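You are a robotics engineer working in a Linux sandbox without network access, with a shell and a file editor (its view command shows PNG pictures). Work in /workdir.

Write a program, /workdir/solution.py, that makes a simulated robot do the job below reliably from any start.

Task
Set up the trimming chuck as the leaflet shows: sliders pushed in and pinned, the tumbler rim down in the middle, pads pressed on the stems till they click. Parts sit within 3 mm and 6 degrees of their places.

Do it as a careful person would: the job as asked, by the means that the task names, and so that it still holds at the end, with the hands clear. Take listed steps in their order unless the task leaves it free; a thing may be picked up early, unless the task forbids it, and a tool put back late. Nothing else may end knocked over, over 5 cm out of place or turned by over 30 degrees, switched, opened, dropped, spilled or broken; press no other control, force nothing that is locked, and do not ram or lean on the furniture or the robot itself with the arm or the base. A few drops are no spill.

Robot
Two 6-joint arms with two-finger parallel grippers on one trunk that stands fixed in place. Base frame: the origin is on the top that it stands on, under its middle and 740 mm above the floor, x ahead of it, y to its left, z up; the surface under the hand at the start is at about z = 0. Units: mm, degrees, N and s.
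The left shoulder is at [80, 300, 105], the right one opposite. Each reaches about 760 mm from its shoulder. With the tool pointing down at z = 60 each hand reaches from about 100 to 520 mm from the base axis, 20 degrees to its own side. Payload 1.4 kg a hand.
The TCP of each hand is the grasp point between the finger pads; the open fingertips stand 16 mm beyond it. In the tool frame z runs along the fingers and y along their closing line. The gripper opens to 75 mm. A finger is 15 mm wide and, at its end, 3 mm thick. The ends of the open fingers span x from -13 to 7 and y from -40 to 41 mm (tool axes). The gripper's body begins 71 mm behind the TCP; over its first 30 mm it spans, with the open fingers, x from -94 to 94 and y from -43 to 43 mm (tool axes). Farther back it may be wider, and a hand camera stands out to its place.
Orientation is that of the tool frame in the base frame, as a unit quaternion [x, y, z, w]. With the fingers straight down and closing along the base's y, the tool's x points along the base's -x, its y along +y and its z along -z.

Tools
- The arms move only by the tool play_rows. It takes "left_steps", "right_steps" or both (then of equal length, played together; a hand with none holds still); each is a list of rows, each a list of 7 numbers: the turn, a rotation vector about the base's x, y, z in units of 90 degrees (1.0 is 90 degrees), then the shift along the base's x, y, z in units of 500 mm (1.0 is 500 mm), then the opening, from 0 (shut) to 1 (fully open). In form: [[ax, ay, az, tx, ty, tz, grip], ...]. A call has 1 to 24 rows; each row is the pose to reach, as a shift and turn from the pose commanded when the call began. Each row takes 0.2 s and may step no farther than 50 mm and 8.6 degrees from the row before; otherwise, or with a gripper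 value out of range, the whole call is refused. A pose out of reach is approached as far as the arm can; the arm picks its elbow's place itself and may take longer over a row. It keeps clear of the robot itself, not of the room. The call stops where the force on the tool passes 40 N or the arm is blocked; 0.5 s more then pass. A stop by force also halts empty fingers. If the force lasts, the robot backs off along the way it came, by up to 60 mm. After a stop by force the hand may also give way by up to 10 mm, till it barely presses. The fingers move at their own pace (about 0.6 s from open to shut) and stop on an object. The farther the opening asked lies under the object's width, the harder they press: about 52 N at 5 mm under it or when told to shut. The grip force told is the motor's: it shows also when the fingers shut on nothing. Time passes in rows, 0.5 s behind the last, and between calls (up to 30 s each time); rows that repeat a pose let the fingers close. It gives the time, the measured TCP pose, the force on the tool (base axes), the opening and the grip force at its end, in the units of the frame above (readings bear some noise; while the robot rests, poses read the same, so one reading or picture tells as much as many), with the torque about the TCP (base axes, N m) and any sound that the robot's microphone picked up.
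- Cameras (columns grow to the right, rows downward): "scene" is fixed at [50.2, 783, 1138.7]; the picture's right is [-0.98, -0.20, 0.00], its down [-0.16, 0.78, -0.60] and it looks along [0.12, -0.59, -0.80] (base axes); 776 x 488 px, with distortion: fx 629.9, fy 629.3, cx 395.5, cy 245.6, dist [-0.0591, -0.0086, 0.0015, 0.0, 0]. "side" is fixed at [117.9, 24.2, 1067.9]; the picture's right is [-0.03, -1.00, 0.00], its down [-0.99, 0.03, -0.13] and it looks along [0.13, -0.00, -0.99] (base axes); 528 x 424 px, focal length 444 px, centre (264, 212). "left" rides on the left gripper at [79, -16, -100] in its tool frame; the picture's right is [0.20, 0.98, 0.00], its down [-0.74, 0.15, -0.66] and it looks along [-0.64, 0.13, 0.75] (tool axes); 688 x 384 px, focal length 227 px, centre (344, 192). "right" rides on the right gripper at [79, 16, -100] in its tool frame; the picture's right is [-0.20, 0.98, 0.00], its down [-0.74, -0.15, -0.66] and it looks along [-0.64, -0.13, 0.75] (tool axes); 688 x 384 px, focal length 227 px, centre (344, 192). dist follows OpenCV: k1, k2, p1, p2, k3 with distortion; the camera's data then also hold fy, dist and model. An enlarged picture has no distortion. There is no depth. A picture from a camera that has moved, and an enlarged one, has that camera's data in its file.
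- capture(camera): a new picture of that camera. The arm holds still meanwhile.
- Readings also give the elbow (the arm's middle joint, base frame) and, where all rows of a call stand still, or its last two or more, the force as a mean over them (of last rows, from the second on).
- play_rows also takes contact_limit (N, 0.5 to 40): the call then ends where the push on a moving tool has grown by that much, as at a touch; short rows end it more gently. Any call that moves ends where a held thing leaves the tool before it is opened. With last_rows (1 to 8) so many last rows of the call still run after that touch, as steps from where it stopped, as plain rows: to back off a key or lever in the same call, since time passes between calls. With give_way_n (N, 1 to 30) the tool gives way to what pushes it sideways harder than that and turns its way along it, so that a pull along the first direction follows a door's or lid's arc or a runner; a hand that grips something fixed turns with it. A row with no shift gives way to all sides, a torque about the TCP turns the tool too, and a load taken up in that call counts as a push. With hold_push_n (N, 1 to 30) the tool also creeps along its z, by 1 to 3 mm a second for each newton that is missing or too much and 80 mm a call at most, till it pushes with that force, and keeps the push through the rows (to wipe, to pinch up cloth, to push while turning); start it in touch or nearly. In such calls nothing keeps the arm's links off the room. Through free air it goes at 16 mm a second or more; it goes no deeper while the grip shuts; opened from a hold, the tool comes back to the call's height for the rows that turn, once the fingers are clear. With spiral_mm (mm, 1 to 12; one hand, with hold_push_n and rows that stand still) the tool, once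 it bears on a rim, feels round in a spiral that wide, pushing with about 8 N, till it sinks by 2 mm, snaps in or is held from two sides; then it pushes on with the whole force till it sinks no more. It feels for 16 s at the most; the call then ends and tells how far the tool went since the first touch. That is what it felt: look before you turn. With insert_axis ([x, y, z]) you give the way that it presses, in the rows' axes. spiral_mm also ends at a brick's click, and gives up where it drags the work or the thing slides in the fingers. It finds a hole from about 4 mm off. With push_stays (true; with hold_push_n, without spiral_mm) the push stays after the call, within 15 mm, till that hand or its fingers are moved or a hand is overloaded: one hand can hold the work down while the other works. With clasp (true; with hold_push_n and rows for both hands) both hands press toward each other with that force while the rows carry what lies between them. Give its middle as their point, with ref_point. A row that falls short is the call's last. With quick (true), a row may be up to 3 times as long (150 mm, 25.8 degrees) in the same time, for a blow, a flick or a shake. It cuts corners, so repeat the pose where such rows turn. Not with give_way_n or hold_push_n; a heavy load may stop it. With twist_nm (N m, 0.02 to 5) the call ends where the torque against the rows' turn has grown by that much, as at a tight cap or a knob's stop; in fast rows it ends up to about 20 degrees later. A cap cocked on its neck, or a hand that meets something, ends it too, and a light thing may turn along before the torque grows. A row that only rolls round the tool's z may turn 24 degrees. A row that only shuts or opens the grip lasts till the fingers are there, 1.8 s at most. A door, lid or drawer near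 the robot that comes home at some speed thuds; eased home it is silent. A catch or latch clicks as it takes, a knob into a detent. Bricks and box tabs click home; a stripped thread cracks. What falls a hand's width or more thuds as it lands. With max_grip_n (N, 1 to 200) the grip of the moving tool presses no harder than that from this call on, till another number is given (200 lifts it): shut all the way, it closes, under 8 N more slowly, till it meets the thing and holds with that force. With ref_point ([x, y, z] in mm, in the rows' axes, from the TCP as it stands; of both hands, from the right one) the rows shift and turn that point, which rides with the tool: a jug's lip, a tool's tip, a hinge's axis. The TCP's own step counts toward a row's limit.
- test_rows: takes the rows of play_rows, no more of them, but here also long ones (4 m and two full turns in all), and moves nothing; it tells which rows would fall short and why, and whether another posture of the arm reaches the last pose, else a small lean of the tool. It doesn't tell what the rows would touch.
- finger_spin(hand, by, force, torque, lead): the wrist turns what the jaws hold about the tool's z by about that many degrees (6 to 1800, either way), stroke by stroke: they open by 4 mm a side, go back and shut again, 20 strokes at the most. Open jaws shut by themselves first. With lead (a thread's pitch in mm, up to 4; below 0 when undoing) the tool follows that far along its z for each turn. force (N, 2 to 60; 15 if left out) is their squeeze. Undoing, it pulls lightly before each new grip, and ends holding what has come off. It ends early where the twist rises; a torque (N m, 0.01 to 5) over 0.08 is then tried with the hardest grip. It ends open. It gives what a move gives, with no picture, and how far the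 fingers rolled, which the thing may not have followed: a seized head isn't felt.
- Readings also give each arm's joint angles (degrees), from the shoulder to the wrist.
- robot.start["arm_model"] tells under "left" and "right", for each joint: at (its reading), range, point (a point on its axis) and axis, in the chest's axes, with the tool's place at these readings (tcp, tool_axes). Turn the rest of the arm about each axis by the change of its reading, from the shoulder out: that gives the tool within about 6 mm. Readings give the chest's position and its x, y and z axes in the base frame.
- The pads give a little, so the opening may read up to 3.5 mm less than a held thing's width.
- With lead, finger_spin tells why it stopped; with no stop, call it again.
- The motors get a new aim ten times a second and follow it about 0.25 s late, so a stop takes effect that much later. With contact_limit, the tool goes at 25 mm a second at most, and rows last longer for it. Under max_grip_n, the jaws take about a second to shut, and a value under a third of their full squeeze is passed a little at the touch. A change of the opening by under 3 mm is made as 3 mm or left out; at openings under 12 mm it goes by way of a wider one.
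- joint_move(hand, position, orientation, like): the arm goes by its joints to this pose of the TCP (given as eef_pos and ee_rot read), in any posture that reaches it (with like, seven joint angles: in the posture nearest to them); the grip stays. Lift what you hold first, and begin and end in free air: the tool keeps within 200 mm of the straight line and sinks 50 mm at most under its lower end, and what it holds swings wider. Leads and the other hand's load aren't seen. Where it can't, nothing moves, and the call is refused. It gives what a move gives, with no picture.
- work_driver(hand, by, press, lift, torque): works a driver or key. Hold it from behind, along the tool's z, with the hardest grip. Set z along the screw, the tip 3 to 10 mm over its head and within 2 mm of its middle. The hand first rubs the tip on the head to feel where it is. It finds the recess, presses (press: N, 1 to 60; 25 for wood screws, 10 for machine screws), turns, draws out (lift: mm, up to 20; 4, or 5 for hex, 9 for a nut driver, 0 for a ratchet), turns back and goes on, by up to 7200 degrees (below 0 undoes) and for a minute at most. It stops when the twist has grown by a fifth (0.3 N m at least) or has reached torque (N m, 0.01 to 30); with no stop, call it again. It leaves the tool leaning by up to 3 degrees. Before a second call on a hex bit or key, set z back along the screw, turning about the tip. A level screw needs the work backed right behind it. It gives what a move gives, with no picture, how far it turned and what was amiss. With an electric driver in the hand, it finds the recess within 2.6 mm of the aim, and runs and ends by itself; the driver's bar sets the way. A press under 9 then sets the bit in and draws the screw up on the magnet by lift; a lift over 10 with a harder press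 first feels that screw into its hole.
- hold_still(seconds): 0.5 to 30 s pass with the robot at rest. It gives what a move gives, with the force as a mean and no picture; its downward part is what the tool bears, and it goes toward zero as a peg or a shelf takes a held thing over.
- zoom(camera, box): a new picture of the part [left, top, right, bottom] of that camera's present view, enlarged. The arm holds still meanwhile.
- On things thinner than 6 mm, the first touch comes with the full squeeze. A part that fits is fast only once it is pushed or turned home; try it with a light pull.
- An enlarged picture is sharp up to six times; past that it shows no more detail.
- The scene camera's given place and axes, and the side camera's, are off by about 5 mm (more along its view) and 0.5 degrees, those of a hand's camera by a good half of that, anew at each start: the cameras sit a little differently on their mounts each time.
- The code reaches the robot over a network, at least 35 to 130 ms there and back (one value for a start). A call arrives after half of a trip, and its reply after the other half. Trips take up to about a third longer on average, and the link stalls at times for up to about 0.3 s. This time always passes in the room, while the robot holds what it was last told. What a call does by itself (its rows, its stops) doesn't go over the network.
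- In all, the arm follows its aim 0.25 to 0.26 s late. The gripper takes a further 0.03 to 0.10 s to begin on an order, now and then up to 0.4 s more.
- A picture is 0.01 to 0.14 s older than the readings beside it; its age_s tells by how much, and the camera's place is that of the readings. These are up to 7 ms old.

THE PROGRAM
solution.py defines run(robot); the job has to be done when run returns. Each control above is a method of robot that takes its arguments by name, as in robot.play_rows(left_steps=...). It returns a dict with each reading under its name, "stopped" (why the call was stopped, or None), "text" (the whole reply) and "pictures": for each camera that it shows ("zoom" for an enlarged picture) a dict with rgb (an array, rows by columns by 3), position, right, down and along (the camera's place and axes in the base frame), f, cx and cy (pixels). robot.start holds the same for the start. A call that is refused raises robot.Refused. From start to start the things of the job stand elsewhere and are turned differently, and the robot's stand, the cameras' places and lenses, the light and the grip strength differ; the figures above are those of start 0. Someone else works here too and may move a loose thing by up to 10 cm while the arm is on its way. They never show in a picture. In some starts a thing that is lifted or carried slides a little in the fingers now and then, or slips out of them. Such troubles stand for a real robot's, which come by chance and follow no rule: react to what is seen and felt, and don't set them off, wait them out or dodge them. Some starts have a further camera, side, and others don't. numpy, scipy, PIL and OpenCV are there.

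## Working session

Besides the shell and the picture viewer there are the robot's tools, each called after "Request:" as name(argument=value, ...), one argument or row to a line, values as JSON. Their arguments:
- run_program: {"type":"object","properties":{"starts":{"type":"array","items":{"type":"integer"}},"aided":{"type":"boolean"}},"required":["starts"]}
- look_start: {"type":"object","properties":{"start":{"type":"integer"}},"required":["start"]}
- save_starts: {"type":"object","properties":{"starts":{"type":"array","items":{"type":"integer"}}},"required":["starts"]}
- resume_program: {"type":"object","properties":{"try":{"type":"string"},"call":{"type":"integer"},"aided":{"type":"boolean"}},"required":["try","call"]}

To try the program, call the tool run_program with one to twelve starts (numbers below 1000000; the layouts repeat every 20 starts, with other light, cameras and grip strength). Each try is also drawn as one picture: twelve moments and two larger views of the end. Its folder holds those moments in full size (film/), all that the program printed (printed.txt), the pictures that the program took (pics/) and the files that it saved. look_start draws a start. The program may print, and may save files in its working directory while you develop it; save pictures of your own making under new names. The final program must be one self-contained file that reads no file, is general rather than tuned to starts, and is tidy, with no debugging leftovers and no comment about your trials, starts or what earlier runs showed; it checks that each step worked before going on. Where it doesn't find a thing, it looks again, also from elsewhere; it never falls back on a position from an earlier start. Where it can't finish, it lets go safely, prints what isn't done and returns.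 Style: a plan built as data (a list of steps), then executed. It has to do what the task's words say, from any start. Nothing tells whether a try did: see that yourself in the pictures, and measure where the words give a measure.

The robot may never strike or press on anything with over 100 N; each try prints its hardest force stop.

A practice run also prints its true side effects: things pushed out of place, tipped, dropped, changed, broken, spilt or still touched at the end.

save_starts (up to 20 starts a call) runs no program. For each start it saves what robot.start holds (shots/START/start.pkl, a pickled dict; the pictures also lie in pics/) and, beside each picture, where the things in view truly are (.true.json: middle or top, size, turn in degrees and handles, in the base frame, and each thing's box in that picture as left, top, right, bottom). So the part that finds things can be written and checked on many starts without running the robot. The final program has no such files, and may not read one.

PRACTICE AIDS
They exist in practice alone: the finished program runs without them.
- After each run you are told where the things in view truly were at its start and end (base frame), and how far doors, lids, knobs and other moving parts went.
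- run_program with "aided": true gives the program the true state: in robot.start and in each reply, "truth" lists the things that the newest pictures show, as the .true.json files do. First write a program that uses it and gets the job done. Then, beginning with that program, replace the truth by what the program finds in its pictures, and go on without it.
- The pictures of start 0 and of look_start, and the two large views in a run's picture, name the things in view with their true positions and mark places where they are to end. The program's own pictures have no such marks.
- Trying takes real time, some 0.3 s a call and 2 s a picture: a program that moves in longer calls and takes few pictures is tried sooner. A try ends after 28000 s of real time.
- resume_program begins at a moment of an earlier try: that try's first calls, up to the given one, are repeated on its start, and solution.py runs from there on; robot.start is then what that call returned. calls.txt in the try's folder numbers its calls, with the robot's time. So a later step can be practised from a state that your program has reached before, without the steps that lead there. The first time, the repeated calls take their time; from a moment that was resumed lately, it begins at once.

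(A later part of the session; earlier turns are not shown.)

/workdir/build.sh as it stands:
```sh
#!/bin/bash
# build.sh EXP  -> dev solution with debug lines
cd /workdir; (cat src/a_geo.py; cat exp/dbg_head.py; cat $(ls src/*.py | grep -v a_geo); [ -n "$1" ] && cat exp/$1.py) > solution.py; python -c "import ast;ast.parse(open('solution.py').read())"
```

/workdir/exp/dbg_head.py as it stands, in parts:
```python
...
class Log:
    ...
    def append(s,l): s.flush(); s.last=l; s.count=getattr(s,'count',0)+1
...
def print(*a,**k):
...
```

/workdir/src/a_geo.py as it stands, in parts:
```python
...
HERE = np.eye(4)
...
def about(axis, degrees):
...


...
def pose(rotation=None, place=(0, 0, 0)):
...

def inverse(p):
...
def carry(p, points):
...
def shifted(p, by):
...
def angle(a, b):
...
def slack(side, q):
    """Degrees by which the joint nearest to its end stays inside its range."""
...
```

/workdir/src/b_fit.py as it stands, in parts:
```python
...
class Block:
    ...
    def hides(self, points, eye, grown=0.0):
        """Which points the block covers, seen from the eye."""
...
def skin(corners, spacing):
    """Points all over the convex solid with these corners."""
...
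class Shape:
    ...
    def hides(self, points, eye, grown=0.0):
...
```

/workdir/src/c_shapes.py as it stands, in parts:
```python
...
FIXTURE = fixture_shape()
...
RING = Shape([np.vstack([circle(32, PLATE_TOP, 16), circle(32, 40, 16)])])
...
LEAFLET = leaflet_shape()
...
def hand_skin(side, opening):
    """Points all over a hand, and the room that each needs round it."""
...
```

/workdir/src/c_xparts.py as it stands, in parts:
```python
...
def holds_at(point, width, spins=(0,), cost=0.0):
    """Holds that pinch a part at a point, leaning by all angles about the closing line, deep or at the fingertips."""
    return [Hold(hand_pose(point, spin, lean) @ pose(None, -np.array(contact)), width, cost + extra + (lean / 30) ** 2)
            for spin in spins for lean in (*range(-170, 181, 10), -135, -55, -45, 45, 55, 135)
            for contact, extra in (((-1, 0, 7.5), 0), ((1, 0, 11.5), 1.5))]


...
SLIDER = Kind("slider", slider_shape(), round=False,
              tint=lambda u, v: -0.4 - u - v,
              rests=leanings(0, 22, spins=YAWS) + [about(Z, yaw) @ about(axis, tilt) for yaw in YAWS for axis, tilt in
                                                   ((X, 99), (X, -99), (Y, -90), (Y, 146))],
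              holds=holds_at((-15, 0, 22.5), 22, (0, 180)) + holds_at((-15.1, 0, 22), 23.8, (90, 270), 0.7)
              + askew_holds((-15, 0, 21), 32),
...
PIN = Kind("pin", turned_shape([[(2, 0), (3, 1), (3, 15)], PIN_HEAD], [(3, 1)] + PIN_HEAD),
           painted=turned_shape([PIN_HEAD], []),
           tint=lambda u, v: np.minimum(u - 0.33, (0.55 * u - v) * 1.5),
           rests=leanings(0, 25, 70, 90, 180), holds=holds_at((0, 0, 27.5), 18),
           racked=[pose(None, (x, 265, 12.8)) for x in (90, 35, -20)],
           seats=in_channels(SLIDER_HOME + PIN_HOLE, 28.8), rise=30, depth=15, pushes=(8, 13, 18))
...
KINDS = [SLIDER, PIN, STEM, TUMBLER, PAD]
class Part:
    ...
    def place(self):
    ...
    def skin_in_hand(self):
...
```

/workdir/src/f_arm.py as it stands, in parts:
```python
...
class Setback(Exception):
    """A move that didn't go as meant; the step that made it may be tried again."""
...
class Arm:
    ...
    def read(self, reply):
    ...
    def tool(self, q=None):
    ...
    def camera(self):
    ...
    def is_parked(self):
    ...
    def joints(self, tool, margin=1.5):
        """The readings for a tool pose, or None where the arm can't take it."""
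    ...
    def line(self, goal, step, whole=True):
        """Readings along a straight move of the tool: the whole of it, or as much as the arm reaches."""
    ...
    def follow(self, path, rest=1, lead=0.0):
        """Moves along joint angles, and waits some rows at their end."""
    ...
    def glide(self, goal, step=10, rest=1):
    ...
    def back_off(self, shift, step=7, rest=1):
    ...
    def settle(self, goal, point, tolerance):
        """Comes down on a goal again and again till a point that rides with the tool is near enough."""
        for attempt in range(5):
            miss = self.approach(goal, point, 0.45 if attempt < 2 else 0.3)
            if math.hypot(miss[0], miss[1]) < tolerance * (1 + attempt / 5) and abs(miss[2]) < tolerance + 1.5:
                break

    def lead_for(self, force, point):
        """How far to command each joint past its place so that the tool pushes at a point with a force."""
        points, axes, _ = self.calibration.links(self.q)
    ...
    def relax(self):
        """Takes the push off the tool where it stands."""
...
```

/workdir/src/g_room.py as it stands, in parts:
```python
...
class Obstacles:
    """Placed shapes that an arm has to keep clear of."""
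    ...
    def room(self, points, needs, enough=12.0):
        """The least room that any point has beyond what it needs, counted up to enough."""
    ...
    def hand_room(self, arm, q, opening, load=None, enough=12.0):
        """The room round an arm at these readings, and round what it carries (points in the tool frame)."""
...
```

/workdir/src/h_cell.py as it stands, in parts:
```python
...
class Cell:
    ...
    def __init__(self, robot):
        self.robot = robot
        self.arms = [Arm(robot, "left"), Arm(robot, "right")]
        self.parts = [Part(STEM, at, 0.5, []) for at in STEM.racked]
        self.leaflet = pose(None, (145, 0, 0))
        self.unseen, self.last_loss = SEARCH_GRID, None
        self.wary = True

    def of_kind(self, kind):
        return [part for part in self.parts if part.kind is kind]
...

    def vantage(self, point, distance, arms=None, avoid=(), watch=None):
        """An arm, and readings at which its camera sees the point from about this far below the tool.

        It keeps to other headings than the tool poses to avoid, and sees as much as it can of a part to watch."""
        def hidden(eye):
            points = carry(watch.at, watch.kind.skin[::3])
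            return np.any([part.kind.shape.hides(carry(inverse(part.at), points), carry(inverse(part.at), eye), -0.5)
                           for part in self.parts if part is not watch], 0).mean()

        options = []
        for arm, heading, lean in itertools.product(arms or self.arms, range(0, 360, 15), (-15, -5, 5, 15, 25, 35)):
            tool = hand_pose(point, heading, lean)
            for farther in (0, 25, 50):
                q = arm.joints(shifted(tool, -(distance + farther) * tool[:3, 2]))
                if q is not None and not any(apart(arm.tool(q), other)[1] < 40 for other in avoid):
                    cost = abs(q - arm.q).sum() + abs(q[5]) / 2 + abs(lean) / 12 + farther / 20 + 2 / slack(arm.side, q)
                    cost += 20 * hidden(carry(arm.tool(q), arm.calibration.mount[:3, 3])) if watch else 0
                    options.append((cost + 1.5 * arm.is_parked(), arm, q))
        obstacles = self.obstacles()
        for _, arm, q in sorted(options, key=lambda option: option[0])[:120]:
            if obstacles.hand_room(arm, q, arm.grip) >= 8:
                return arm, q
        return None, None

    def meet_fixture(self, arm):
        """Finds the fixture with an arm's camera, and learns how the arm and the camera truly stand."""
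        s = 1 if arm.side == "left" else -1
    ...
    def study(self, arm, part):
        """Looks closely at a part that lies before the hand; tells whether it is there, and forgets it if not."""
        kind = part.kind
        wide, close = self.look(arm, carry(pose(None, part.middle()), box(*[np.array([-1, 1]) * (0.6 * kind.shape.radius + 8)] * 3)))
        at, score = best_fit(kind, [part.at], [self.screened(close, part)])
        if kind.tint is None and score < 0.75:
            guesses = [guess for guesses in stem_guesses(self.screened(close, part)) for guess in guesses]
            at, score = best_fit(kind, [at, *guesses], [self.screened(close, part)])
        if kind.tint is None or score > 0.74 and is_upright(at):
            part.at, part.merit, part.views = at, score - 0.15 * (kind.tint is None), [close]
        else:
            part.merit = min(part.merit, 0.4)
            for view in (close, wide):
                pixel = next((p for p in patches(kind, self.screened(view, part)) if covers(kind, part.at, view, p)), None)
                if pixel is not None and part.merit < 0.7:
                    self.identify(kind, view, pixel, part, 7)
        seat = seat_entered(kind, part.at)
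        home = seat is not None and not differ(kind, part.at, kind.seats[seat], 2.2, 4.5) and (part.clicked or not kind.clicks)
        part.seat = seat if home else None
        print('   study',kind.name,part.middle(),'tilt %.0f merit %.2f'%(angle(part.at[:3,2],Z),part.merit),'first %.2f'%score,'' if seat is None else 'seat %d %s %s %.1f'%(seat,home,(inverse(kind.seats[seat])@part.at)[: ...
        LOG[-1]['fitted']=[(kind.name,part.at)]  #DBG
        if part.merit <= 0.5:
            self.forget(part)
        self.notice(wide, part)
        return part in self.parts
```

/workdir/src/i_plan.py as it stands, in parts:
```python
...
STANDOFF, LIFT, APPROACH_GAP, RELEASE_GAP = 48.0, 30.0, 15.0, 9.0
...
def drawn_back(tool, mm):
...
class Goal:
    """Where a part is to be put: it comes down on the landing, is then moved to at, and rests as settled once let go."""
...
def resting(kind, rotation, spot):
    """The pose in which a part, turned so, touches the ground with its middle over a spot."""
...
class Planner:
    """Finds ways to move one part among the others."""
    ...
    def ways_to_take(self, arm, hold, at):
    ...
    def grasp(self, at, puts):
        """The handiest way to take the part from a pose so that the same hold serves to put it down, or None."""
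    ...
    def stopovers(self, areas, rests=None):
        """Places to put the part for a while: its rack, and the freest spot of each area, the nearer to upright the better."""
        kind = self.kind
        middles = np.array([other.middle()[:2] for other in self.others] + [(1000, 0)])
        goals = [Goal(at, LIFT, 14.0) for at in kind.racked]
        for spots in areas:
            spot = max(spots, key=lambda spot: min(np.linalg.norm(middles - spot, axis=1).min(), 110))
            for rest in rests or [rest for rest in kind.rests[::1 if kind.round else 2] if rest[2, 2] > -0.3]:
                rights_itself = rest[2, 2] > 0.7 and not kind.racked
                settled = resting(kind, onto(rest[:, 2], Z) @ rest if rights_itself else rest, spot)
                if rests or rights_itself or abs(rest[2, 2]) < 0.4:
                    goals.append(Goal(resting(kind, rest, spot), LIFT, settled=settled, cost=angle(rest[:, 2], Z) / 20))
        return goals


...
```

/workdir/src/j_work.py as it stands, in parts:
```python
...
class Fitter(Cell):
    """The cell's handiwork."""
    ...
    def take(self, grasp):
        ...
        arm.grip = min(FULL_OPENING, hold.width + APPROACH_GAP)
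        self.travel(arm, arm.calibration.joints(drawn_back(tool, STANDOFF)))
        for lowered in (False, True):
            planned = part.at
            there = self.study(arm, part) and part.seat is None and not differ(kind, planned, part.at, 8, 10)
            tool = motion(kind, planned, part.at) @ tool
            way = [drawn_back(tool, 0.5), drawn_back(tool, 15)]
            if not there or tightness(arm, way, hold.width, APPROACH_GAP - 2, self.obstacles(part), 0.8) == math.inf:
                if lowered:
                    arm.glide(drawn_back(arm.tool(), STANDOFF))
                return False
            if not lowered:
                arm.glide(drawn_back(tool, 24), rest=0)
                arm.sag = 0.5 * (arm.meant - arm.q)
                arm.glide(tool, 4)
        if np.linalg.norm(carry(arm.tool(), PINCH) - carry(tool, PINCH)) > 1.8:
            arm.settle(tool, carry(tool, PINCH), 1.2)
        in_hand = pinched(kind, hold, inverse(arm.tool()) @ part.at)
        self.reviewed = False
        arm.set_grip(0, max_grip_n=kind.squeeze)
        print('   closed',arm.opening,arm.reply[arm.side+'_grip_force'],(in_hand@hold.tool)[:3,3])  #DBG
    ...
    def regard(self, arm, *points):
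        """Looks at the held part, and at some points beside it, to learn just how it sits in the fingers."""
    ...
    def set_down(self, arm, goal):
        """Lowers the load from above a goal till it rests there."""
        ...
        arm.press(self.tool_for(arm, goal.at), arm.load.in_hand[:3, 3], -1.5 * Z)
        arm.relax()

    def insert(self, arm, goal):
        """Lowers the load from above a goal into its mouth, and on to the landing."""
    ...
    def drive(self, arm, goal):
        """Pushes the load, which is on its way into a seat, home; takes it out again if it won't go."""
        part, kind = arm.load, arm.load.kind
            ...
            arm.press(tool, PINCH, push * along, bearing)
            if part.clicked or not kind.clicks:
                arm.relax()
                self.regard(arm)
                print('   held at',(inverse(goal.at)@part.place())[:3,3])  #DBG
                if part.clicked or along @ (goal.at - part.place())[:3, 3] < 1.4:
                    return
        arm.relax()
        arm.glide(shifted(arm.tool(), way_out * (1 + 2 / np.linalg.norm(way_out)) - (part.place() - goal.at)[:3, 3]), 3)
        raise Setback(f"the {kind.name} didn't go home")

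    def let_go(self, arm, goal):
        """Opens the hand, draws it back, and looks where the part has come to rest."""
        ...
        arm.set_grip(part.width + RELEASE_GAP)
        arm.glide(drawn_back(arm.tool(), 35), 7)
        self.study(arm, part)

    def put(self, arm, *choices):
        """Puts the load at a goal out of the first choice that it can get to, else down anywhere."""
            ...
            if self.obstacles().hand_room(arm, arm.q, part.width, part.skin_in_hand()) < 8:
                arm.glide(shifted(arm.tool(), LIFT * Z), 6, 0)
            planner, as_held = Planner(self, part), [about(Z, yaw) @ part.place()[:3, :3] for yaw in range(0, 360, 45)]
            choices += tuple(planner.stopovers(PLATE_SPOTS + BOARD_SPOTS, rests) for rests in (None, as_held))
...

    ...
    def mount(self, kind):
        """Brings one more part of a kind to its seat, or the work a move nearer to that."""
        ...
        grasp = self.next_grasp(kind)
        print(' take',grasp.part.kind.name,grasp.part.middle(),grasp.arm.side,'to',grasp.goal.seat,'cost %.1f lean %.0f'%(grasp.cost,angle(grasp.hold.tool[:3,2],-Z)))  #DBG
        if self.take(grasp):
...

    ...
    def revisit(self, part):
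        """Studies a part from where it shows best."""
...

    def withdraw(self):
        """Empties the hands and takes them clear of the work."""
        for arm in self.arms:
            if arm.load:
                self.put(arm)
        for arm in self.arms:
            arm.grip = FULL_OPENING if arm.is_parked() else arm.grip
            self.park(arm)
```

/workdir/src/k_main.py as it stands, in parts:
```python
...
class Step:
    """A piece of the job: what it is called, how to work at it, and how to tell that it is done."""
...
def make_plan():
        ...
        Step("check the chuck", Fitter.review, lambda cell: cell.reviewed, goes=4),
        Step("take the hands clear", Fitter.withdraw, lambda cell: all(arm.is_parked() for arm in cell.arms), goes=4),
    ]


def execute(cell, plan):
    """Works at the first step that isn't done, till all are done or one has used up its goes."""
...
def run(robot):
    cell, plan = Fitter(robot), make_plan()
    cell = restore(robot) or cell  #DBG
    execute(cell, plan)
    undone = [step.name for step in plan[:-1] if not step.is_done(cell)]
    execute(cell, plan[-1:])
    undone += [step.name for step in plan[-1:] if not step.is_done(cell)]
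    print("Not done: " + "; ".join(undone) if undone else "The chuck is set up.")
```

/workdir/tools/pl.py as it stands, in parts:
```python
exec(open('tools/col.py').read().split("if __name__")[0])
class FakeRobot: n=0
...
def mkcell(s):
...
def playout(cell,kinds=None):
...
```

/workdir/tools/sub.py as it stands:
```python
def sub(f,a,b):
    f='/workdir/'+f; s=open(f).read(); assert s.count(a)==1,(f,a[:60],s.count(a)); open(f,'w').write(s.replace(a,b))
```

```bash
cd /workdir; python3 - <<'E'
exec(open('/workdir/tools/sub.py').read())
sub('src/f_arm.py','''abs(miss[2]) < tolerance + 1.5:
                break
''','''abs(miss[2]) < tolerance + 1.5:
                return
        if np.linalg.norm(miss) > 4.5:
            raise Setback(f"the {self.side} arm doesn't get where it should")
''')
sub('src/h_cell.py','''        self.wary = True
''','''        self.wary = True
        self.snapped = set()
''')
sub('src/h_cell.py','''    def vantage(self, point, distance, arms=None, avoid=(), watch=None):
        """An arm, and readings at which its camera sees the point from about this far below the tool.

        It keeps to other headings than the tool poses to avoid, and sees as much as it can of a part to watch."""
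        def hidden(eye):
            points = carry(watch.at, watch.kind.skin[::3])
            return np.any([part.kind.shape.hides(carry(inverse(part.at), points), carry(inverse(part.at), eye), -0.5)
                           for part in self.parts if part is not watch], 0).mean()

        options = []
''','''    def hidden(self, part, camera):
        """The share of a part that other parts hide from a camera."""
        points = carry(part.at, part.kind.skin[::3])
        return np.any([other.kind.shape.hides(carry(inverse(other.at), points), carry(inverse(other.at), camera[:3, 3]), -0.5)
                       for other in self.parts if other is not part and not other.holder], 0).mean()

    def vantage(self, point, distance, arms=None, avoid=(), watch=None):
        """An arm, and readings at which its camera sees the point from about this far below the tool.

        It keeps to other headings than the tool poses to avoid, and sees as much as it can of a part to watch."""
        options = []
''')
sub('src/h_cell.py','''                    cost += 20 * hidden(carry(arm.tool(q), arm.calibration.mount[:3, 3])) if watch else 0
                    options.append((cost + 1.5 * arm.is_parked(), arm, q))
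        obstacles = self.obstacles()
        for _, arm, q in sorted(options, key=lambda option: option[0])[:120]:
            if obstacles.hand_room(arm, q, arm.grip) >= 8:
                return arm, q
        return None, None
''','''                    options.append((cost + 1.5 * arm.is_parked(), arm, q))
        obstacles, best = self.obstacles(), (math.inf, None, None)
        for cost, arm, q in sorted(options, key=lambda option: option[0])[:250]:
            if cost < best[0] and watch:
                cost += 20 * self.hidden(watch, arm.tool(q) @ arm.calibration.mount)
            if cost < best[0] and obstacles.hand_room(arm, q, arm.grip) >= 8:
                best = (cost, arm, q)
        return best[1:]
''')
sub('src/h_cell.py','''2.2, 4.5) and (part.clicked or not kind.clicks)''','''2.2, 4.5) and (seat in self.snapped or not kind.clicks)''')
sub('src/j_work.py','''                if lowered:
                    arm.glide(drawn_back(arm.tool(), STANDOFF))
                return False
''','''                if lowered:
                    arm.back_off(-STANDOFF * arm.tool()[:3, 2])
                arm.mishaps += [grasp.tool] * (part not in self.parts)
                return False
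''')
sub('src/j_work.py','''            arm.relax()
            arm.glide(shifted(arm.tool(), 8 * Z), 3, 0)
''','''            arm.relax()
            arm.back_off(8 * Z, 3, 0)
''')
sub('src/j_work.py','''        """Pushes the load, which is on its way into a seat, home; takes it out again if it won't go."""''',
'''        """Pushes the load, which is on its way into a seat, home.

        One that won't go is taken out again, unless it snaps on: that would pull out what it sits on."""''')
sub('src/j_work.py','''            if part.clicked or not kind.clicks:
                arm.relax()
                self.regard(arm)
                print('   held at',(inverse(goal.at)@part.place())[:3,3])  #DBG
                if part.clicked or along @ (goal.at - part.place())[:3, 3] < 1.4:
                    return
        arm.relax()
        arm.glide(shifted(arm.tool(), way_out * (1 + 2 / np.linalg.norm(way_out)) - (part.place() - goal.at)[:3, 3]), 3)
        raise Setback(f"the {kind.name} didn't go home")
''','''            if part.clicked and kind.clicks:
                self.snapped.add(goal.seat)
            elif kind.clicks and push < kind.pushes[-1]:
                continue
            arm.relax()
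            self.regard(arm)
            print('   held at',(inverse(goal.at)@part.place())[:3,3])  #DBG
            short = along @ (goal.at - part.place())[:3, 3]
            if short < 1.4 or kind.clicks and (part.clicked or short < kind.depth - 3):
                return
        arm.back_off(way_out * (1 + 2 / np.linalg.norm(way_out)) - (part.place() - goal.at)[:3, 3], 3)
        raise Setback(f"the {kind.name} didn't go home")
''')
sub('src/j_work.py','''        arm.glide(drawn_back(arm.tool(), 35), 7)
        self.study(arm, part)
''','''        arm.back_off(-35 * arm.tool()[:3, 2])
        if self.hidden(part, arm.camera()) > self.hidden(part, shifted(part.at, 200 * Z)) + 0.3:
            self.revisit(part)
        else:
            self.study(arm, part)
''')
sub('src/j_work.py','''                arm.glide(shifted(arm.tool(), LIFT * Z), 6, 0)
''','''                arm.back_off(LIFT * Z, 6, 0)
''')
sub('src/j_work.py','''                arm.glide(drawn_back(arm.tool(), 35), 7)
            self.notice''','''                arm.back_off(-35 * arm.tool()[:3, 2])
            self.notice''')
sub('src/j_work.py','''    def withdraw(self):
        """Empties the hands and takes them clear of the work."""
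        for arm in self.arms:
            if arm.load:
                self.put(arm)
        for arm in self.arms:
''','''    def empty_hands(self):
        """Puts what a hand still holds in a free place."""
        for arm in self.arms:
            if arm.load:
                self.put(arm)

    def release(self):
        """Lowers what a hand still holds till it is about to touch something, and lets it go there."""
        for arm in self.arms:
            if arm.load:
                part, obstacles = arm.load, self.obstacles()
                down = arm.line(shifted(arm.tool(), -200 * Z), 3, whole=False)
                arm.follow(list(itertools.takewhile(lambda q: obstacles.hand_room(arm, q, part.width, part.skin_in_hand()) > 0, down)))
                self.let_go(arm, Goal(part.place(), LIFT))

    def withdraw(self):
        """Takes the hands clear of the work."""
        for arm in self.arms:
''')
sub('src/k_main.py','''        Step("take the hands clear", Fitter.withdraw, lambda cell: all(arm.is_parked() for arm in cell.arms), goes=4),
    ]
''','''    ]


def hands_empty(cell):
    return not any(arm.load for arm in cell.arms)


def make_ending():
    """Steps that are all tried, however far the job has got."""
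    return [
        Step("put down what is held", Fitter.empty_hands, hands_empty, goes=2),
        Step("let go", Fitter.release, hands_empty, goes=2),
        Step("take the hands clear", Fitter.withdraw, lambda cell: all(arm.is_parked() for arm in cell.arms), goes=4),
    ]
''')
sub('src/k_main.py','''    cell, plan = Fitter(robot), make_plan()
''','''    cell, plan, ending = Fitter(robot), make_plan(), make_ending()
''')
sub('src/k_main.py','''    undone = [step.name for step in plan[:-1] if not step.is_done(cell)]
    execute(cell, plan[-1:])
    undone += [step.name for step in plan[-1:] if not step.is_done(cell)]
''','''    for step in ending:
        execute(cell, [step])
    undone = [step.name for step in plan + ending if not step.is_done(cell)]
''')
E
(python3 tools/pl.py 0 1 2 3 4 5 6 7 8 9 > /tmp/pl1.txt 2>&1 &) ; timeout 570 python3 tools/pl.py 10 11 12 13 14 15 16 17 18 19 > /tmp/pl2.txt 2>&1; cat /tmp/pl1.txt /tmp/pl2.txt | cut -c1-330
```

```text
[('slider', 408), ('pin', 84), ('stem', 84), ('tumbler', 165), ('pad', 86)]
0 9s sl1L:3/-0 sl0L:3/10 sl2L:3/-0 pi2L:3/-0 pi0L:4/10 pi1L:5/20 st2R:2/10 st1R:3/20 st0R:3/20 tu0L:3/20 pa2R:3/10 pa1L:4/20 pa0R:5/20
1 9s sl2L:3/-0 sl0L:3/10 sl1L:3/20 pi2L:3/-0 pi0L:4/10 pi1L:5/20 st2R:2/10 st1R:3/20 st0R:3/20 tu0L:3/20 pa2R:3/10 pa1R:5/20 pa0R:5/20
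2 8s sl2L:2/-0 sl0L:3/10 sl1L:3/-0 pi2L:3/-0 pi0L:4/10 pi1L:5/20 st2R:2/10 st1R:3/20 st0R:3/20 tu0L:3/20 pa2R:3/10 pa0R:4/30 pa1R:5/20
3 17s sl0L:2/-0 sl2L:2/-0 sl1L:4/-0 pi0L:3/-0 pi2L:3/-0 pi1L:5/-10 st2L:2/10 st1L:2/10 st0L:3/20 tu0L:2/10 pa0L:4/10 pa[-95,-215 T0]R:13/-40 pa1L:3/-0 pa[-92,-215 T20]R:11/-45 pa2L:3/-0
4 8s sl1L:2/-0 sl2L:3/-0 sl0L:3/10 pi2L:3/-0 pi0L:4/10 pi1L:5/20 st2R:2/10 st1R:3/20 st0R:3/20 tu0L:3/20 pa2R:3/10 pa0R:4/30 pa1R:5/20
5 15s sl1L:2/-0 sl0L:3/10 sl[-95,-275 T0]R:9/-45 sl2R:2/-0 pi2L:3/-0 pi0L:3/-0 pi1L:5/20 st2R:2/10 st1R:2/10 st0L:3/20 tu0L:3/20 pa2R:3/10 pa1R:5/20 pa0R:9/50
6 8s sl1L:2/-0 sl2L:3/-0 sl0L:3/10 pi2L:3/-0 pi0L:4/10 pi1L:5/20 st2R:2/10 st1R:3/20 st0R:3/20 tu0L:3/20 pa2R:4/20 pa0R:8/40 pa1L:10/-45
7 9s sl1L:2/-0 sl2L:2/-0 sl0L:3/10 pi2L:3/-0 pi0L:4/10 pi1L:5/20 st2R:2/10 st1R:3/20 st0R:3/20 tu0R:10/70 pa2R:3/10 pa0R:5/20 pa1R:15/-70
8 10s sl1L:3/-0 sl0L:3/10 sl2L:3/-0 pi2L:3/-0 pi0L:4/10 pi1L:5/20 st1R:2/10 st2R:2/10 st0R:2/10 tu0R:4/20 pa2R:3/10 pa0R:4/10 pa1R:4/10
[('slider', 408), ('pin', 84), ('stem', 84), ('tumbler', 165), ('pad', 86)]
10 9s sl2L:3/-0 sl1L:3/10 sl0L:3/10 pi2L:3/-0 pi0L:4/10 pi1L:5/20 st2R:2/10 st1R:3/20 st0R:3/20 tu0L:3/20 pa2R:4/10 pa0R:5/20 pa1R:5/20
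11 17s sl2L:2/-0 sl1L:3/-0 sl0L:3/10 pi2L:3/-0 pi0L:3/10 pi1L:5/20 st2R:2/10 st1R:3/20 st0R:3/20 tu[-103,-142 T16]R:13/-60 tu0L:3/20 pa2R:3/10 pa1R:5/20 pa0R:5/20
12 8s sl1L:2/-0 sl2L:4/20 sl0R:4/20 pi2L:3/-0 pi0L:4/10 pi1L:5/20 st2R:2/10 st1R:3/20 st0R:3/20 tu0L:3/20 pa2R:3/10 pa1R:5/20 pa0R:5/40
13 10s sl1L:2/-0 sl0L:2/-0 sl2L:4/-10 pi2L:3/-0 pi0L:3/-0 pi1L:5/20 st2R:2/10 st1R:2/10 st0L:3/20 tu0L:3/20 pa2R:3/10 pa0R:5/20 pa1R:5/20
14 10s sl0L:3/-0 sl1L:3/10 sl2L:3/-0 pi0L:3/-0 pi2L:3/-0 pi1L:5/20 st1L:2/10 st2R:2/10 st0L:3/20 tu0L:2/10 pa0L:3/10 pa1L:4/20 pa2R:9/60
15 10s sl1L:3/-0 sl0L:3/10 sl2L:3/10 pi2L:4/10 pi1L:5/20 pi0L:5/20 st2R:2/10 st1R:2/10 st0R:2/10 tu0L:3/20 pa2R:3/10 pa0R:4/20 pa1R:5/20
16 16s sl1L:3/-0 sl0L:3/10 sl2L:3/-10 pi2L:3/-0 pi0L:4/10 pi1L:5/20 st2R:2/10 st1R:3/20 st0R:3/20 tu0R:10/70 pa2R:3/10 pa1R:5/20 pa[-95,-205 T90]R:16/-0 pa0R:10/50
17 9s sl0L:4/10 sl1L:4/-20 sl2L:7/50 pi2L:3/-0 pi0L:4/10 pi1L:5/20 st2R:2/10 st1R:3/20 st0R:3/20 tu0L:3/20 pa2R:4/10 pa1R:5/20 pa0R:5/20
18 10s sl1L:2/-0 sl0L:3/10 sl2L:5/40 pi2L:4/10 pi1L:5/20 pi0L:5/20 st2R:2/10 st1R:2/10 st0R:2/10 tu0R:3/20 pa2R:3/10 pa0R:4/20 pa1R:5/20
19 10s sl1L:2/10 sl0L:3/10 sl2R:3/-10 pi2L:4/10 pi1L:4/20 pi0L:5/20 st2R:2/-0 st1R:2/10 st0R:2/10 tu0L:7/45 pa2R:3/-0 pa1R:3/-0 pa0R:3/10
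```

```bash
cd /workdir; sleep 45; tail -1 /tmp/pl1.txt | cut -c1-300; python3 tools/lay.py 9 | cut -c1-200; grep -n "pin" runs/022_start29/out.txt | head -30 | cut -c1-120; ls runs/022_start29/pics | tail -3
```

```text
9 16s sl2L:2/-0 sl1L:3/-0 sl0L:4/10 pi2L:3/-0 pi0L:4/10 pi[-65,-11 T70]L:18/-60 pi1L:7/-20 st2R:2/10 st1R:3/20 st0R:3/20 tu0L:3/20 pa2R:3/10 pa1L:4/20 pa0R:5/30
--- 9 [-139.8 -417.5  843.3]
   leaflet (623,76,133|-92)
   plate (355,50,28|-90)
   pad (478,-219,22|150) (334,-270,17|100 T38) (230,-189,22|159)
   slider (447,220,26|-88) (360,225,26|0) (197,209,14|90)
   stem (445,-125,42|-90) (395,-125,42|-90) (345,-125,42|-90)
   pin (485,317,21|91 T90) (390,315,30|-90) (335,315,30|-90)
   tumbler (227,-119,55|102)
5:   id pin new [-20. 266.  29.] tilt 0 merit 0.79 views 1
6:   id pin new [ 35. 266.  29.] tilt 0 merit 0.77 views 1
11:   id pin new [131. 245.  28.] tilt 0 merit 0.51 views 1
47:   id pin known [131. 267.  21.] tilt 98 merit 0.76 views 2
70:   id pin new [-58. 523.  11.] tilt 73 merit 0.38 views 1
86: take pin [-19.95 265.52  29.13] left to 2 cost 3.4 lean 0
87:   study pin [-19.82 264.92  28.94] tilt 0 merit 0.88 first 0.88 
88:   study pin [-19.71 265.03  28.82] tilt 0 merit 0.84 first 0.84 
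91: put pin 2 [-37.   -64.09  28.8 ] tilt 0
101:   study pin [-37.18 -63.86  45.59] tilt 0 merit 0.90 first 0.90 seat 2 True [-0.08 -0.37  0.29] 0.4
103: take pin [ 35.29 265.73  29.17] left to 0 cost 4.0 lean 10
104:   study pin [ 34.97 265.06  28.89] tilt 0 merit 0.88 first 0.88 
105:   id pin known [130. 266.  21.] tilt 91 merit 0.70 views 3
106:   study pin [ 35.24 265.13  28.8 ] tilt 0 merit 0.86 first 0.86 
110: put pin 0 [74.   0.  28.8] tilt 0
120:   study pin [73.8   0.34 45.42] tilt 0 merit 0.95 first 0.95 seat 0 True [-0.13  0.29  0.12] 0.3
122:   id pin known [131. 267.  20.] tilt 90 merit 0.73 views 3
123:   study pin [130.63 266.7   20.08] tilt 90 merit 0.73 first 0.77 
124:Trouble with 'pin slider 3': no hand can bring a pin to its place
125:   id pin new [130. 266.  20.] tilt 89 merit 0.75 views 1
126:Trouble with 'pin slider 3': no hand can bring a pin to its place
127:   id pin new [130. 266.  20.] tilt 88 merit 0.76 views 1
128:Trouble with 'pin slider 3': no hand can bring a pin to its place
129:   id pin new [131. 267.  19.] tilt 89 merit 0.75 views 1
130:Trouble with 'pin slider 3': no hand can bring a pin to its place
131:   id pin new [131. 267.  20.] tilt 89 merit 0.76 views 1
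132:Trouble with 'pin slider 3': no hand can bring a pin to its place
133:   id pin new [131. 266.  20.] tilt 90 merit 0.75 views 1
134:Trouble with 'pin slider 3': no hand can bring a pin to its place
135:   id pin new [131. 266.  20.] tilt 89 merit 0.75 views 1
242_left.png
245_left.json
245_left.png
```

```bash
cd /workdir; ls runs/022_start29/pics | grep zoom.png | tail -2; f=$(ls runs/022_start29/pics/*zoom.png | tail -1); python3 tools/mont.py v/a.png 2 1 $f runs/022_start29/pics/245_left.png; cat ${f%.png}.json | tr -d ' \n' | cut -c1-400
```

```text
225_zoom.png
228_zoom.png
{"position":[396.2,274.2,189.4],"right":[-0.4685,0.8828,-0.0342],"down":[0.5909,0.342,0.7307],"along":[0.6567,0.3221,-0.6819],"f":934.7,"cx":341.9,"cy":445.4,"age_s":0.031}
```

View /workdir/v/a.png

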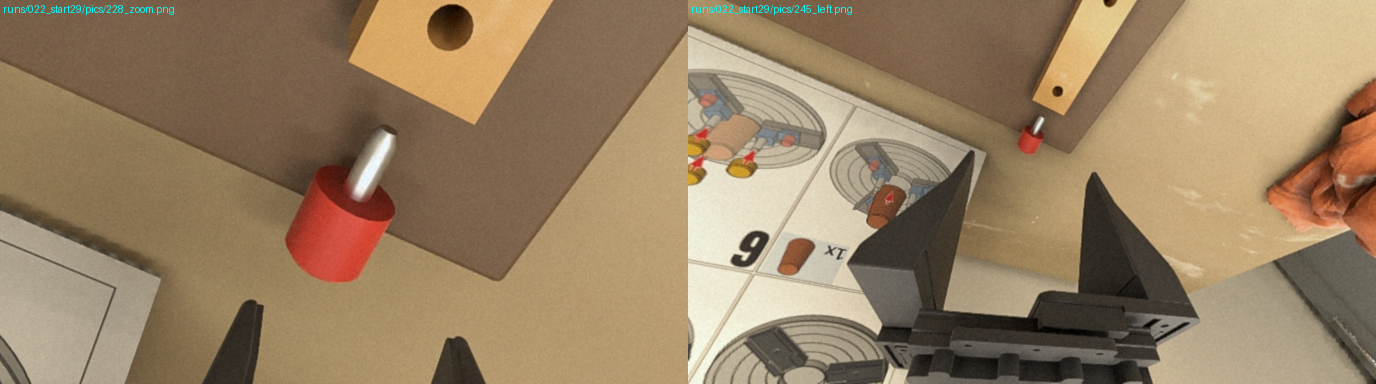

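```bash
cd /workdir; cat > /tmp/t1.py <<'E'
exec(open('tools/pl.py').read().split("if __name__")[0].replace("open('tools/col.py').read().split(\"if __name__\")[0]","open('tools/col.py').read().split('if __na'+'me__')[0]") if 0 else open('tools/pl.py').read().rsplit("if __name__",1)[0])
cell=mkcell(9)
for k in (SLIDER,):
    for j,p in enumerate(cell.of_kind(k)): p.at=k.seats[j]; p.seat=j
pins=cell.of_kind(PIN)
for p,j in zip(pins[1:],(0,2)): p.at=PIN.seats[j]; p.seat=j
p=pins[0]; R=about(Z,3)@about(Y,90); p.at=pose(R,np.array([130.6,266.7,20.1])-R@PIN.shape.middle); p.merit=.73
pl=Planner(cell,p)
for a in cell.arms:
  for h in PIN.holds:
    tools,ch=pl.ways_to_take(a,h,p.at)
    if ch.bound<math.inf: print(a.side,'lean %.0f'%(angle(h.tool[:3,2],-Z)*np.sign(h.tool[2,0])*-1),'%.1f %.1f %.1f'%(h.cost,ch.bound,ch.best[0]))
t0=time.time(); print(playout(cell,[PIN]),time.time()-t0)
E
python3 /tmp/t1.py | tail -32
```

```text
left lean 90 10.5 0.9 inf
left lean 100 12.6 0.2 inf
left lean 110 14.9 0.3 3.2
left lean 120 16.0 0.7 inf
left lean 120 17.5 0.7 inf
left lean 130 18.8 0.8 inf
left lean 130 20.3 1.0 inf
left lean 140 21.8 1.2 inf
left lean 140 23.3 1.2 inf
left lean 150 25.0 1.7 inf
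left lean 150 26.5 1.7 inf
left lean 160 28.4 2.2 inf
left lean 160 29.9 2.2 inf
left lean 135 20.2 1.0 inf
left lean 135 21.8 1.0 inf
pi[-110,146 T70]L:28/110 pi1L:8/45 8.633609056472778
```

```bash
cd /workdir; cat >> /tmp/t1.py <<'E'
E
python3 - <<'E'
s=open('/tmp/t1.py').read().split("for a in cell.arms")[0]
exec(s)
a=cell.arms[0]
print(cell.leaflet[:3,3])
for h in PIN.holds:
    lean=angle(h.tool[:3,2],-Z)*np.sign(h.tool[2,0])*-1
    tools,ch=pl.ways_to_take(a,h,p.at)
    if ch.bound<math.inf and lean<136:
        t=tools[ch.costs.argmin()]; o=[]
        for w in [drawn_back(t,mm) for mm in (0,12,28,48)]+[shifted(t,30*Z)]:
            q=a.calibration.joints(w); pts,needs=hand_skin('left',round(h.width+15)); P=carry(w,pts)
            o.append('%.0f|%.1f,%.1f'%(slack('left',q),Obstacles([(LEAFLET,cell.leaflet,4)]).room(P,needs),Obstacles([(FIXTURE,HERE,0)]).room(P,needs)))
        print('%.0f'%lean,'%.1f'%h.cost,o)
E
```

```text
[172.06  29.35   0.  ]
90 10.5 ['10|-20.6,2.5', '7|-18.1,12.0', '3|-10.6,12.0', '-4|-1.2,12.0', '2|-9.7,12.0']
100 12.6 ['29|-5.1,1.5', '27|2.3,12.0', '24|12.0,12.0', '20|12.0,12.0', '23|9.0,12.0']
110 14.9 ['46|12.0,0.7', '44|12.0,12.0', '42|12.0,12.0', '38|12.0,12.0', '40|12.0,12.0']
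120 16.0 ['64|12.0,-3.9', '62|12.0,1.1', '59|12.0,12.0', '56|12.0,12.0', '57|12.0,12.0']
120 17.5 ['63|12.0,-1.5', '61|12.0,5.5', '58|12.0,12.0', '55|12.0,12.0', '56|12.0,12.0']
130 18.8 ['58|12.0,-4.3', '57|12.0,4.6', '56|12.0,9.8', '55|12.0,12.0', '62|12.0,12.0']
130 20.3 ['58|12.0,-2.2', '57|12.0,3.9', '56|12.0,8.7', '55|12.0,12.0', '62|12.0,12.0']
135 20.2 ['52|12.0,-13.3', '51|12.0,-8.0', '49|12.0,3.3', '48|12.0,12.0', '55|12.0,12.0']
135 21.8 ['52|12.0,-12.2', '51|12.0,-3.7', '49|12.0,7.6', '48|12.0,12.0', '56|12.0,12.0']
```

```bash
cd /workdir; python3 - <<'E'
exec(open('/workdir/tools/sub.py').read())
sub('src/c_xparts.py','''    """Holds that pinch a part at a point, leaning by all angles about the closing line, deep or at the fingertips."""
    return''','''    """Holds that pinch a part at a point, leaning by all angles about the closing line, deep or at the fingertips.

    A part so thin that the fingers would meet the ground may be taken by their very ends."""
    contacts = [((-1, 0, 7.5), 0), ((1, 0, 11.5), 1.5)] + [((3, 0, 13.3), 4)] * (width < 20)
    return''')
sub('src/c_xparts.py','''            for contact, extra in (((-1, 0, 7.5), 0), ((1, 0, 11.5), 1.5))]''','''            for contact, extra in contacts]''')
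sub('src/i_plan.py','abs(rest[2, 2]) < 0.4','abs(rest[2, 2]) < 0.2')
E
python3 /tmp/t1.py | tail -22 | grep -v inf; cat > /tmp/t2.py <<'E'
exec(open('tools/pl.py').read().rsplit("if __name__",1)[0])
rng=np.random.default_rng(int(sys.argv[2])); kind={k.name:k for k in KINDS}[sys.argv[1]]
for it in range(int(sys.argv[3])):
    cell=mkcell(int(rng.choice([0,1,3,4,5,13,15])))
    for k in KINDS[:KINDS.index(kind)+1]:
        for j,p in enumerate(cell.of_kind(k)): p.at=k.seats[j]; p.seat=j
    p=cell.of_kind(kind)[rng.integers(len(kind.seats))]; p.seat=None
    while 1:
        rest=[r for r in kind.rests if r[2,2]<.2 and (abs(r[2,2])<.2 or r[2,2]<-.8 and kind is not PIN)]; rest=rest[rng.integers(len(rest))]
        spot=(rng.uniform(-170,130),rng.uniform(-330,330)); p.at=resting(kind,rest,spot)
        if Obstacles([(FIXTURE,HERE,0),(RING,HERE,0)]+[(o.kind.shape,o.at,0) for o in cell.parts if o is not p]).room(carry(p.at,kind.skin),np.zeros(len(kind.skin)))>-.3: break
    t0=time.time(); print(np.round(spot),'tilt %.0f yaw %.0f'%(angle(rest[:,2],Z),np.degrees(np.arctan2(rest[1,2],rest[0,2]))),playout(cell,[kind]),'%.0fs'%(time.time()-t0),flush=True)
E
(timeout 400 python3 /tmp/t2.py stem 1 14 > /tmp/a.txt 2>&1 &); timeout 400 python3 /tmp/t2.py pin 2 14; sleep 20; cat /tmp/a.txt
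```

```text
left lean 110 14.9 0.3 3.2
left lean 110 17.4 0.3 1.5
left lean 120 20.0 0.5 1.8
left lean 130 22.8 0.8 2.3
pi[-62,8 T90]L:31/110 pi1L:11/45 5.016056776046753
[  74. -269.] tilt 90 yaw 30 pi[-64,-12 T90]R:24/80 pi0L:13/-40 5s
[  49. -206.] tilt 90 yaw -150 pi[-62,8 T90]L:27/70 pi1L:11/45 4s
[27. 41.] tilt 90 yaw -165 FAIL(no hand can bring a pin to its place) 12s
[ 20. 309.] tilt 90 yaw -30 pi[-87,229 T90]L:29/90 pi0L:17/-50 5s
[ -53. -206.] tilt 90 yaw -120 tu[-95,215 T0]L:2/10 pi[-79,-154 T90]R:23/-80 pi2R:11/50 16s
[ 97. 182.] tilt 90 yaw -165 pi[-62,-8 T90]L:21/-55 pi1L:11/-40 4s
[-138. -261.] tilt 90 yaw -165 pi[-60,-4 T90]R:22/-80 pi2R:11/45 5s
[ 95. 119.] tilt 90 yaw 60 pi[-68,-14 T90]L:23/-70 pi2L:12/-40 5s
[  8. 239.] tilt 90 yaw -135 pi2L:14/-45 0s
[ 14. 217.] tilt 90 yaw 165 pi1L:12/-45 0s
[  38. -106.] tilt 90 yaw 165 pi1L:12/-45 0s
[ 81. -76.] tilt 90 yaw 90 pi1L:12/-45 0s
[  8. 175.] tilt 90 yaw -15 pi[-87,229 T90]L:24/80 pi2L:14/55 6s
[  80. -264.] tilt 90 yaw 30 pi[-68,-14 T90]R:24/90 pi1L:11/-40 5s
[-127.  296.] tilt 90 yaw -90 st1L:16/-55 0s
[-43. 216.] tilt 90 yaw 105 st0L:15/-40 0s
[  -9. -112.] tilt 90 yaw -165 st[74,-242 T90]R:27/-70 st1R:14/-45 4s
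[ -34. -242.] tilt 90 yaw 30 st[-80,-176 T90]R:28/90 st2L:14/-40 3s
[-86. -10.] tilt 90 yaw 0 st[60,-276 T90]R:34/-100 st1L:15/-55 3s
[118. 148.] tilt 90 yaw -15 st[-87,244 T90]L:31/100 st0R:14/-45 3s
[ -15. -254.] tilt 90 yaw 90 pa[-95,-275 T0]R:3/-0 st1L:16/-55 8s
[-158.   19.] tilt 90 yaw -90 FAIL(no hand can bring a stem to its place) 7s
[  56. -232.] tilt 90 yaw -60 st[-74,-171 T90]R:28/-80 st1L:14/-40 3s
[  66. -204.] tilt 90 yaw 15 pa[-95,-150 T0]R:3/-0 FAIL(no hand can bring a stem to its place) 17s
[-113. -276.] tilt 90 yaw -75 st1R:16/-60 0s
[ 46. 221.] tilt 90 yaw -60 st[-87,244 T90]L:29/90 st2R:14/-45 3s
[ 119. -231.] tilt 90 yaw -60 st[-61,26 T90]R:28/-70 st2R:14/-40 3s
[ 98. -51.] tilt 90 yaw 165 st0R:16/-50 0s
```

```bash
cd /workdir; ./build.sh wrap
```

```text
(no output)
```

Request:
run_program(
  starts=[29,31,45],
)

```text
start 29: the program ran to its end; ended at 729 s after 456 calls; force stops 0; side effects: none; picture: runs/024_start29/film.png
truly, at the start (base frame, mm): jaw slider middle [447.0, 220.0, 26.0], turned -88.0 degrees; locking pin middle [485.0, 317.0, 21.0], turned 91.0 degrees; jaw stem middle [445.0, -125.0, 42.0], turned -90.0 degrees; jaw slider middle [360.0, 225.0, 26.0], turned 0.0 degrees; locking pin middle [390.0, 315.0, 30.0], turned -90.0 degrees; jaw stem middle [395.0, -125.0, 42.0], turned -90.0 degrees; jaw slider middle [197.0, 209.0, 14.0], turned 90.0 degrees; locking pin middle [335.0, 315.0, 30.0], turned -90.0 degrees; jaw stem middle [345.0, -125.0, 42.0], turned -90.0 degrees; upturned tumbler middle [227.0, -119.0, 55.0], turned 102.0 degrees; jaw pad middle [478.0, -219.0, 22.0], turned 150.0 degrees; jaw pad middle [334.0, -270.0, 17.0], turned 100.0 degrees; jaw pad middle [230.0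, -189.0, 22.0], turned 159.0 degrees; chuck plate middle [355.0, 50.0, 28.0], turned -90.0 degrees; chuck board middle [355.0, 50.0, 14.0], turned -90.0 degrees; chuck leaflet middle [623.0, 76.0, 133.0], turned -92.0 degrees
truly, at the end (base frame, mm): jaw slider middle [325.0, 101.0, 50.0], turned 120.0 degrees; locking pin middle [318.0, 114.0, 46.0], turned 147.0 degrees; jaw stem middle [395.0, 50.0, 74.0], turned -75.0 degrees; jaw slider middle [325.0, -1.0, 50.0], turned -120.0 degrees; locking pin middle [429.0, 50.0, 46.0], turned -114.0 degrees; jaw stem middle [334.0, 85.0, 74.0], turned -60.0 degrees; jaw slider middle [414.0, 50.0, 50.0], turned 0.0 degrees; locking pin middle [318.0, -14.0, 46.0], turned 142.0 degrees; jaw stem middle [334.0, 15.0, 74.0], turned -75.0 degrees; upturned tumbler middle [354.0, 51.0, 71.0], turned 117.0 degrees; jaw pad middle [334.0, 15.0, 102.0], turned -168.0 degrees; jaw pad middle [395.0, 50.0, 102.0], turned -169.0 degrees; jaw pad middle [334.0, 85.0, 102.0], turned -174.0 degrees; orange t-shirt middle [364.0, 632.0, 32.0], its own corners (two of the hem, then the upper outer ends) [[359.0, 711.0, 1.0], [369.0, 639.0, 1.0], [266.0, 582.0, 1.0], [441.0, 687.0, 1.0]], the middle of its top edge [342.0, 548.0, 5.0], 21% lying open; chuck plate middle [355.0, 50.0, 28.0], turned -90.0 degrees; chuck board middle [355.0, 50.0, 14.0], turned -90.0 degrees
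The chuck is set up.

start 31: the program ran to its end; ended at 445 s after 223 calls; force stops 0; side effects: none; picture: runs/024_start31/film.png
truly, at the start (base frame, mm): jaw slider middle [462.0, 216.0, 26.0], turned -119.0 degrees; locking pin middle [445.0, 315.0, 30.0], turned -90.0 degrees; jaw stem middle [445.0, -125.0, 42.0], turned -90.0 degrees; jaw slider middle [360.0, 225.0, 26.0], turned 0.0 degrees; locking pin middle [390.0, 315.0, 30.0], turned -90.0 degrees; jaw stem middle [395.0, -125.0, 42.0], turned -90.0 degrees; jaw slider middle [272.0, 225.0, 26.0], turned 0.0 degrees; locking pin middle [264.0, 291.0, 29.0], turned 97.0 degrees; jaw stem middle [345.0, -125.0, 42.0], turned -90.0 degrees; upturned tumbler middle [152.0, -153.0, 24.0], turned -96.0 degrees; jaw pad middle [478.0, -220.0, 22.0], turned -165.0 degrees; jaw pad middle [398.0, -198.0, 22.0], turned 91.0 degrees; jaw pad middle [314.0, -205.0, 22.0], turned 90.0 degrees; chuck plate middle [355.0, 50.0, 28.0], turned -90.0 degrees; chuck board middle [355.0, 50.0, 14.0], turned -90.0 degrees; chuck leaflet middle [633.0, 133.0, 133.0], turned -93.0 degrees
truly, at the end (base frame, mm): jaw slider middle [326.0, 101.0, 50.0], turned 120.0 degrees; locking pin middle [429.0, 50.0, 46.0], turned -90.0 degrees; jaw stem middle [445.0, -125.0, 42.0], turned -90.0 degrees; jaw slider middle [414.0, 50.0, 50.0], turned 0.0 degrees; locking pin middle [318.0, -14.0, 46.0], turned 165.0 degrees; jaw stem middle [395.0, -125.0, 42.0], turned -90.0 degrees; jaw slider middle [326.0, -1.0, 50.0], turned -119.0 degrees; locking pin middle [304.0, 319.0, 21.0], turned 102.0 degrees; jaw stem middle [345.0, -125.0, 42.0], turned -90.0 degrees; upturned tumbler middle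 [152.0, -153.0, 24.0], turned -96.0 degrees; jaw pad middle [478.0, -220.0, 22.0], turned -165.0 degrees; jaw pad middle [398.0, -198.0, 22.0], turned 90.0 degrees; jaw pad middle [314.0, -205.0, 22.0], turned 90.0 degrees; orange t-shirt middle [364.0, 632.0, 32.0], its own corners (two of the hem, then the upper outer ends) [[359.0, 711.0, 1.0], [369.0, 639.0, 1.0], [266.0, 582.0, 1.0], [441.0, 687.0, 1.0]], the middle of its top edge [342.0, 548.0, 5.0], 21% lying open; chuck plate middle [355.0, 50.0, 28.0], turned -90.0 degrees; chuck board middle [355.0, 50.0, 14.0], turned -90.0 degrees
Trouble with 'pin slider 3': no hand can bring a pin to its place
Trouble with 'pin slider 3': no hand can bring a pin to its place
Trouble with 'pin slider 3': no hand can bring a pin to its place
Trouble with 'pin slider 3': no hand can bring a pin to its place
Trouble with 'pin slider 3': no hand can bring a pin to its place
Trouble with 'pin slider 3': no hand can bring a pin to its place
Trouble with 'pin slider 3': no hand can bring a pin to its place
Trouble with 'pin slider 3': no hand can bring a pin to its place
Trouble with 'pin slider 3': no hand can bring a pin to its place
Trouble with 'pin slider 3': no hand can bring a pin to its place
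Not done: pin slider 3; set stem 1 in its slider; set stem 2 in its slider; set stem 3 in its slider; set the tumbler rim down in the middle; press pad 1 on till it clicks; press pad 2 on till it clicks; press pad 3 on till it clicks; check the chuck

start 45: the program ran to its end; ended at 715 s after 445 calls; force stops 0; side effects: none; picture: runs/024_start45/film.png
truly, at the start (base frame, mm): jaw slider middle [441.0, 249.0, 26.0], turned -9.0 degrees; locking pin middle [395.0, 315.0, 30.0], turned -90.0 degrees; jaw stem middle [395.0, -125.0, 42.0], turned -90.0 degrees; jaw slider middle [313.0, 245.0, 26.0], turned 156.0 degrees; locking pin middle [340.0, 315.0, 30.0], turned -90.0 degrees; jaw stem middle [345.0, -125.0, 42.0], turned -90.0 degrees; jaw slider middle [135.0, 238.0, 19.0], turned -129.0 degrees; locking pin middle [285.0, 315.0, 30.0], turned -90.0 degrees; jaw stem middle [295.0, -125.0, 42.0], turned -90.0 degrees; upturned tumbler middle [210.0, -140.0, 55.0], turned -90.0 degrees; jaw pad middle [454.0, -250.0, 17.0], turned 136.0 degrees; jaw pad middle [344.0, -204.0, 22.0], turned 4.0 degrees; jaw pad middle [264.0, -205.0, 22.0], turned 90.0 degrees; chuck plate middle [305.0, 50.0, 28.0], turned -90.0 degrees; chuck board middle [305.0, 50.0, 14.0], turned -90.0 degrees; chuck leaflet middle [585.0, 36.0, 133.0], turned -89.0 degrees
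truly, at the end (base frame, mm): jaw slider middle [364.0, 50.0, 50.0], turned 0.0 degrees; locking pin middle [268.0, -14.0, 46.0], turned 148.0 degrees; jaw stem middle [285.0, 14.0, 74.0], turned -60.0 degrees; jaw slider middle [275.0, 101.0, 50.0], turned 119.0 degrees; locking pin middle [268.0, 114.0, 46.0], turned -150.0 degrees; jaw stem middle [346.0, 50.0, 74.0], turned -76.0 degrees; jaw slider middle [275.0, -1.0, 50.0], turned -120.0 degrees; locking pin middle [379.0, 50.0, 46.0], turned -89.0 degrees; jaw stem middle [284.0, 85.0, 74.0], turned -59.0 degrees; upturned tumbler middle [305.0, 51.0, 71.0], turned -77.0 degrees; jaw pad middle [346.0, 50.0, 102.0], turned 126.0 degrees; jaw pad middle [284.0, 85.0, 102.0], turned 94.0 degrees; jaw pad middle [285.0, 14.0, 102.0], turned 120.0 degrees; orange t-shirt middle [314.0, 632.0, 32.0], its own corners (two of the hem, then the upper outer ends) [[309.0, 711.0, 1.0], [319.0, 639.0, 1.0], [216.0, 582.0, 1.0], [391.0, 687.0, 1.0]], the middle of its top edge [292.0, 548.0, 5.0], 21% lying open; chuck plate middle [305.0, 50.0, 28.0], turned -90.0 degrees; chuck board middle [305.0, 50.0, 14.0], turned -90.0 degrees
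The chuck is set up.
```

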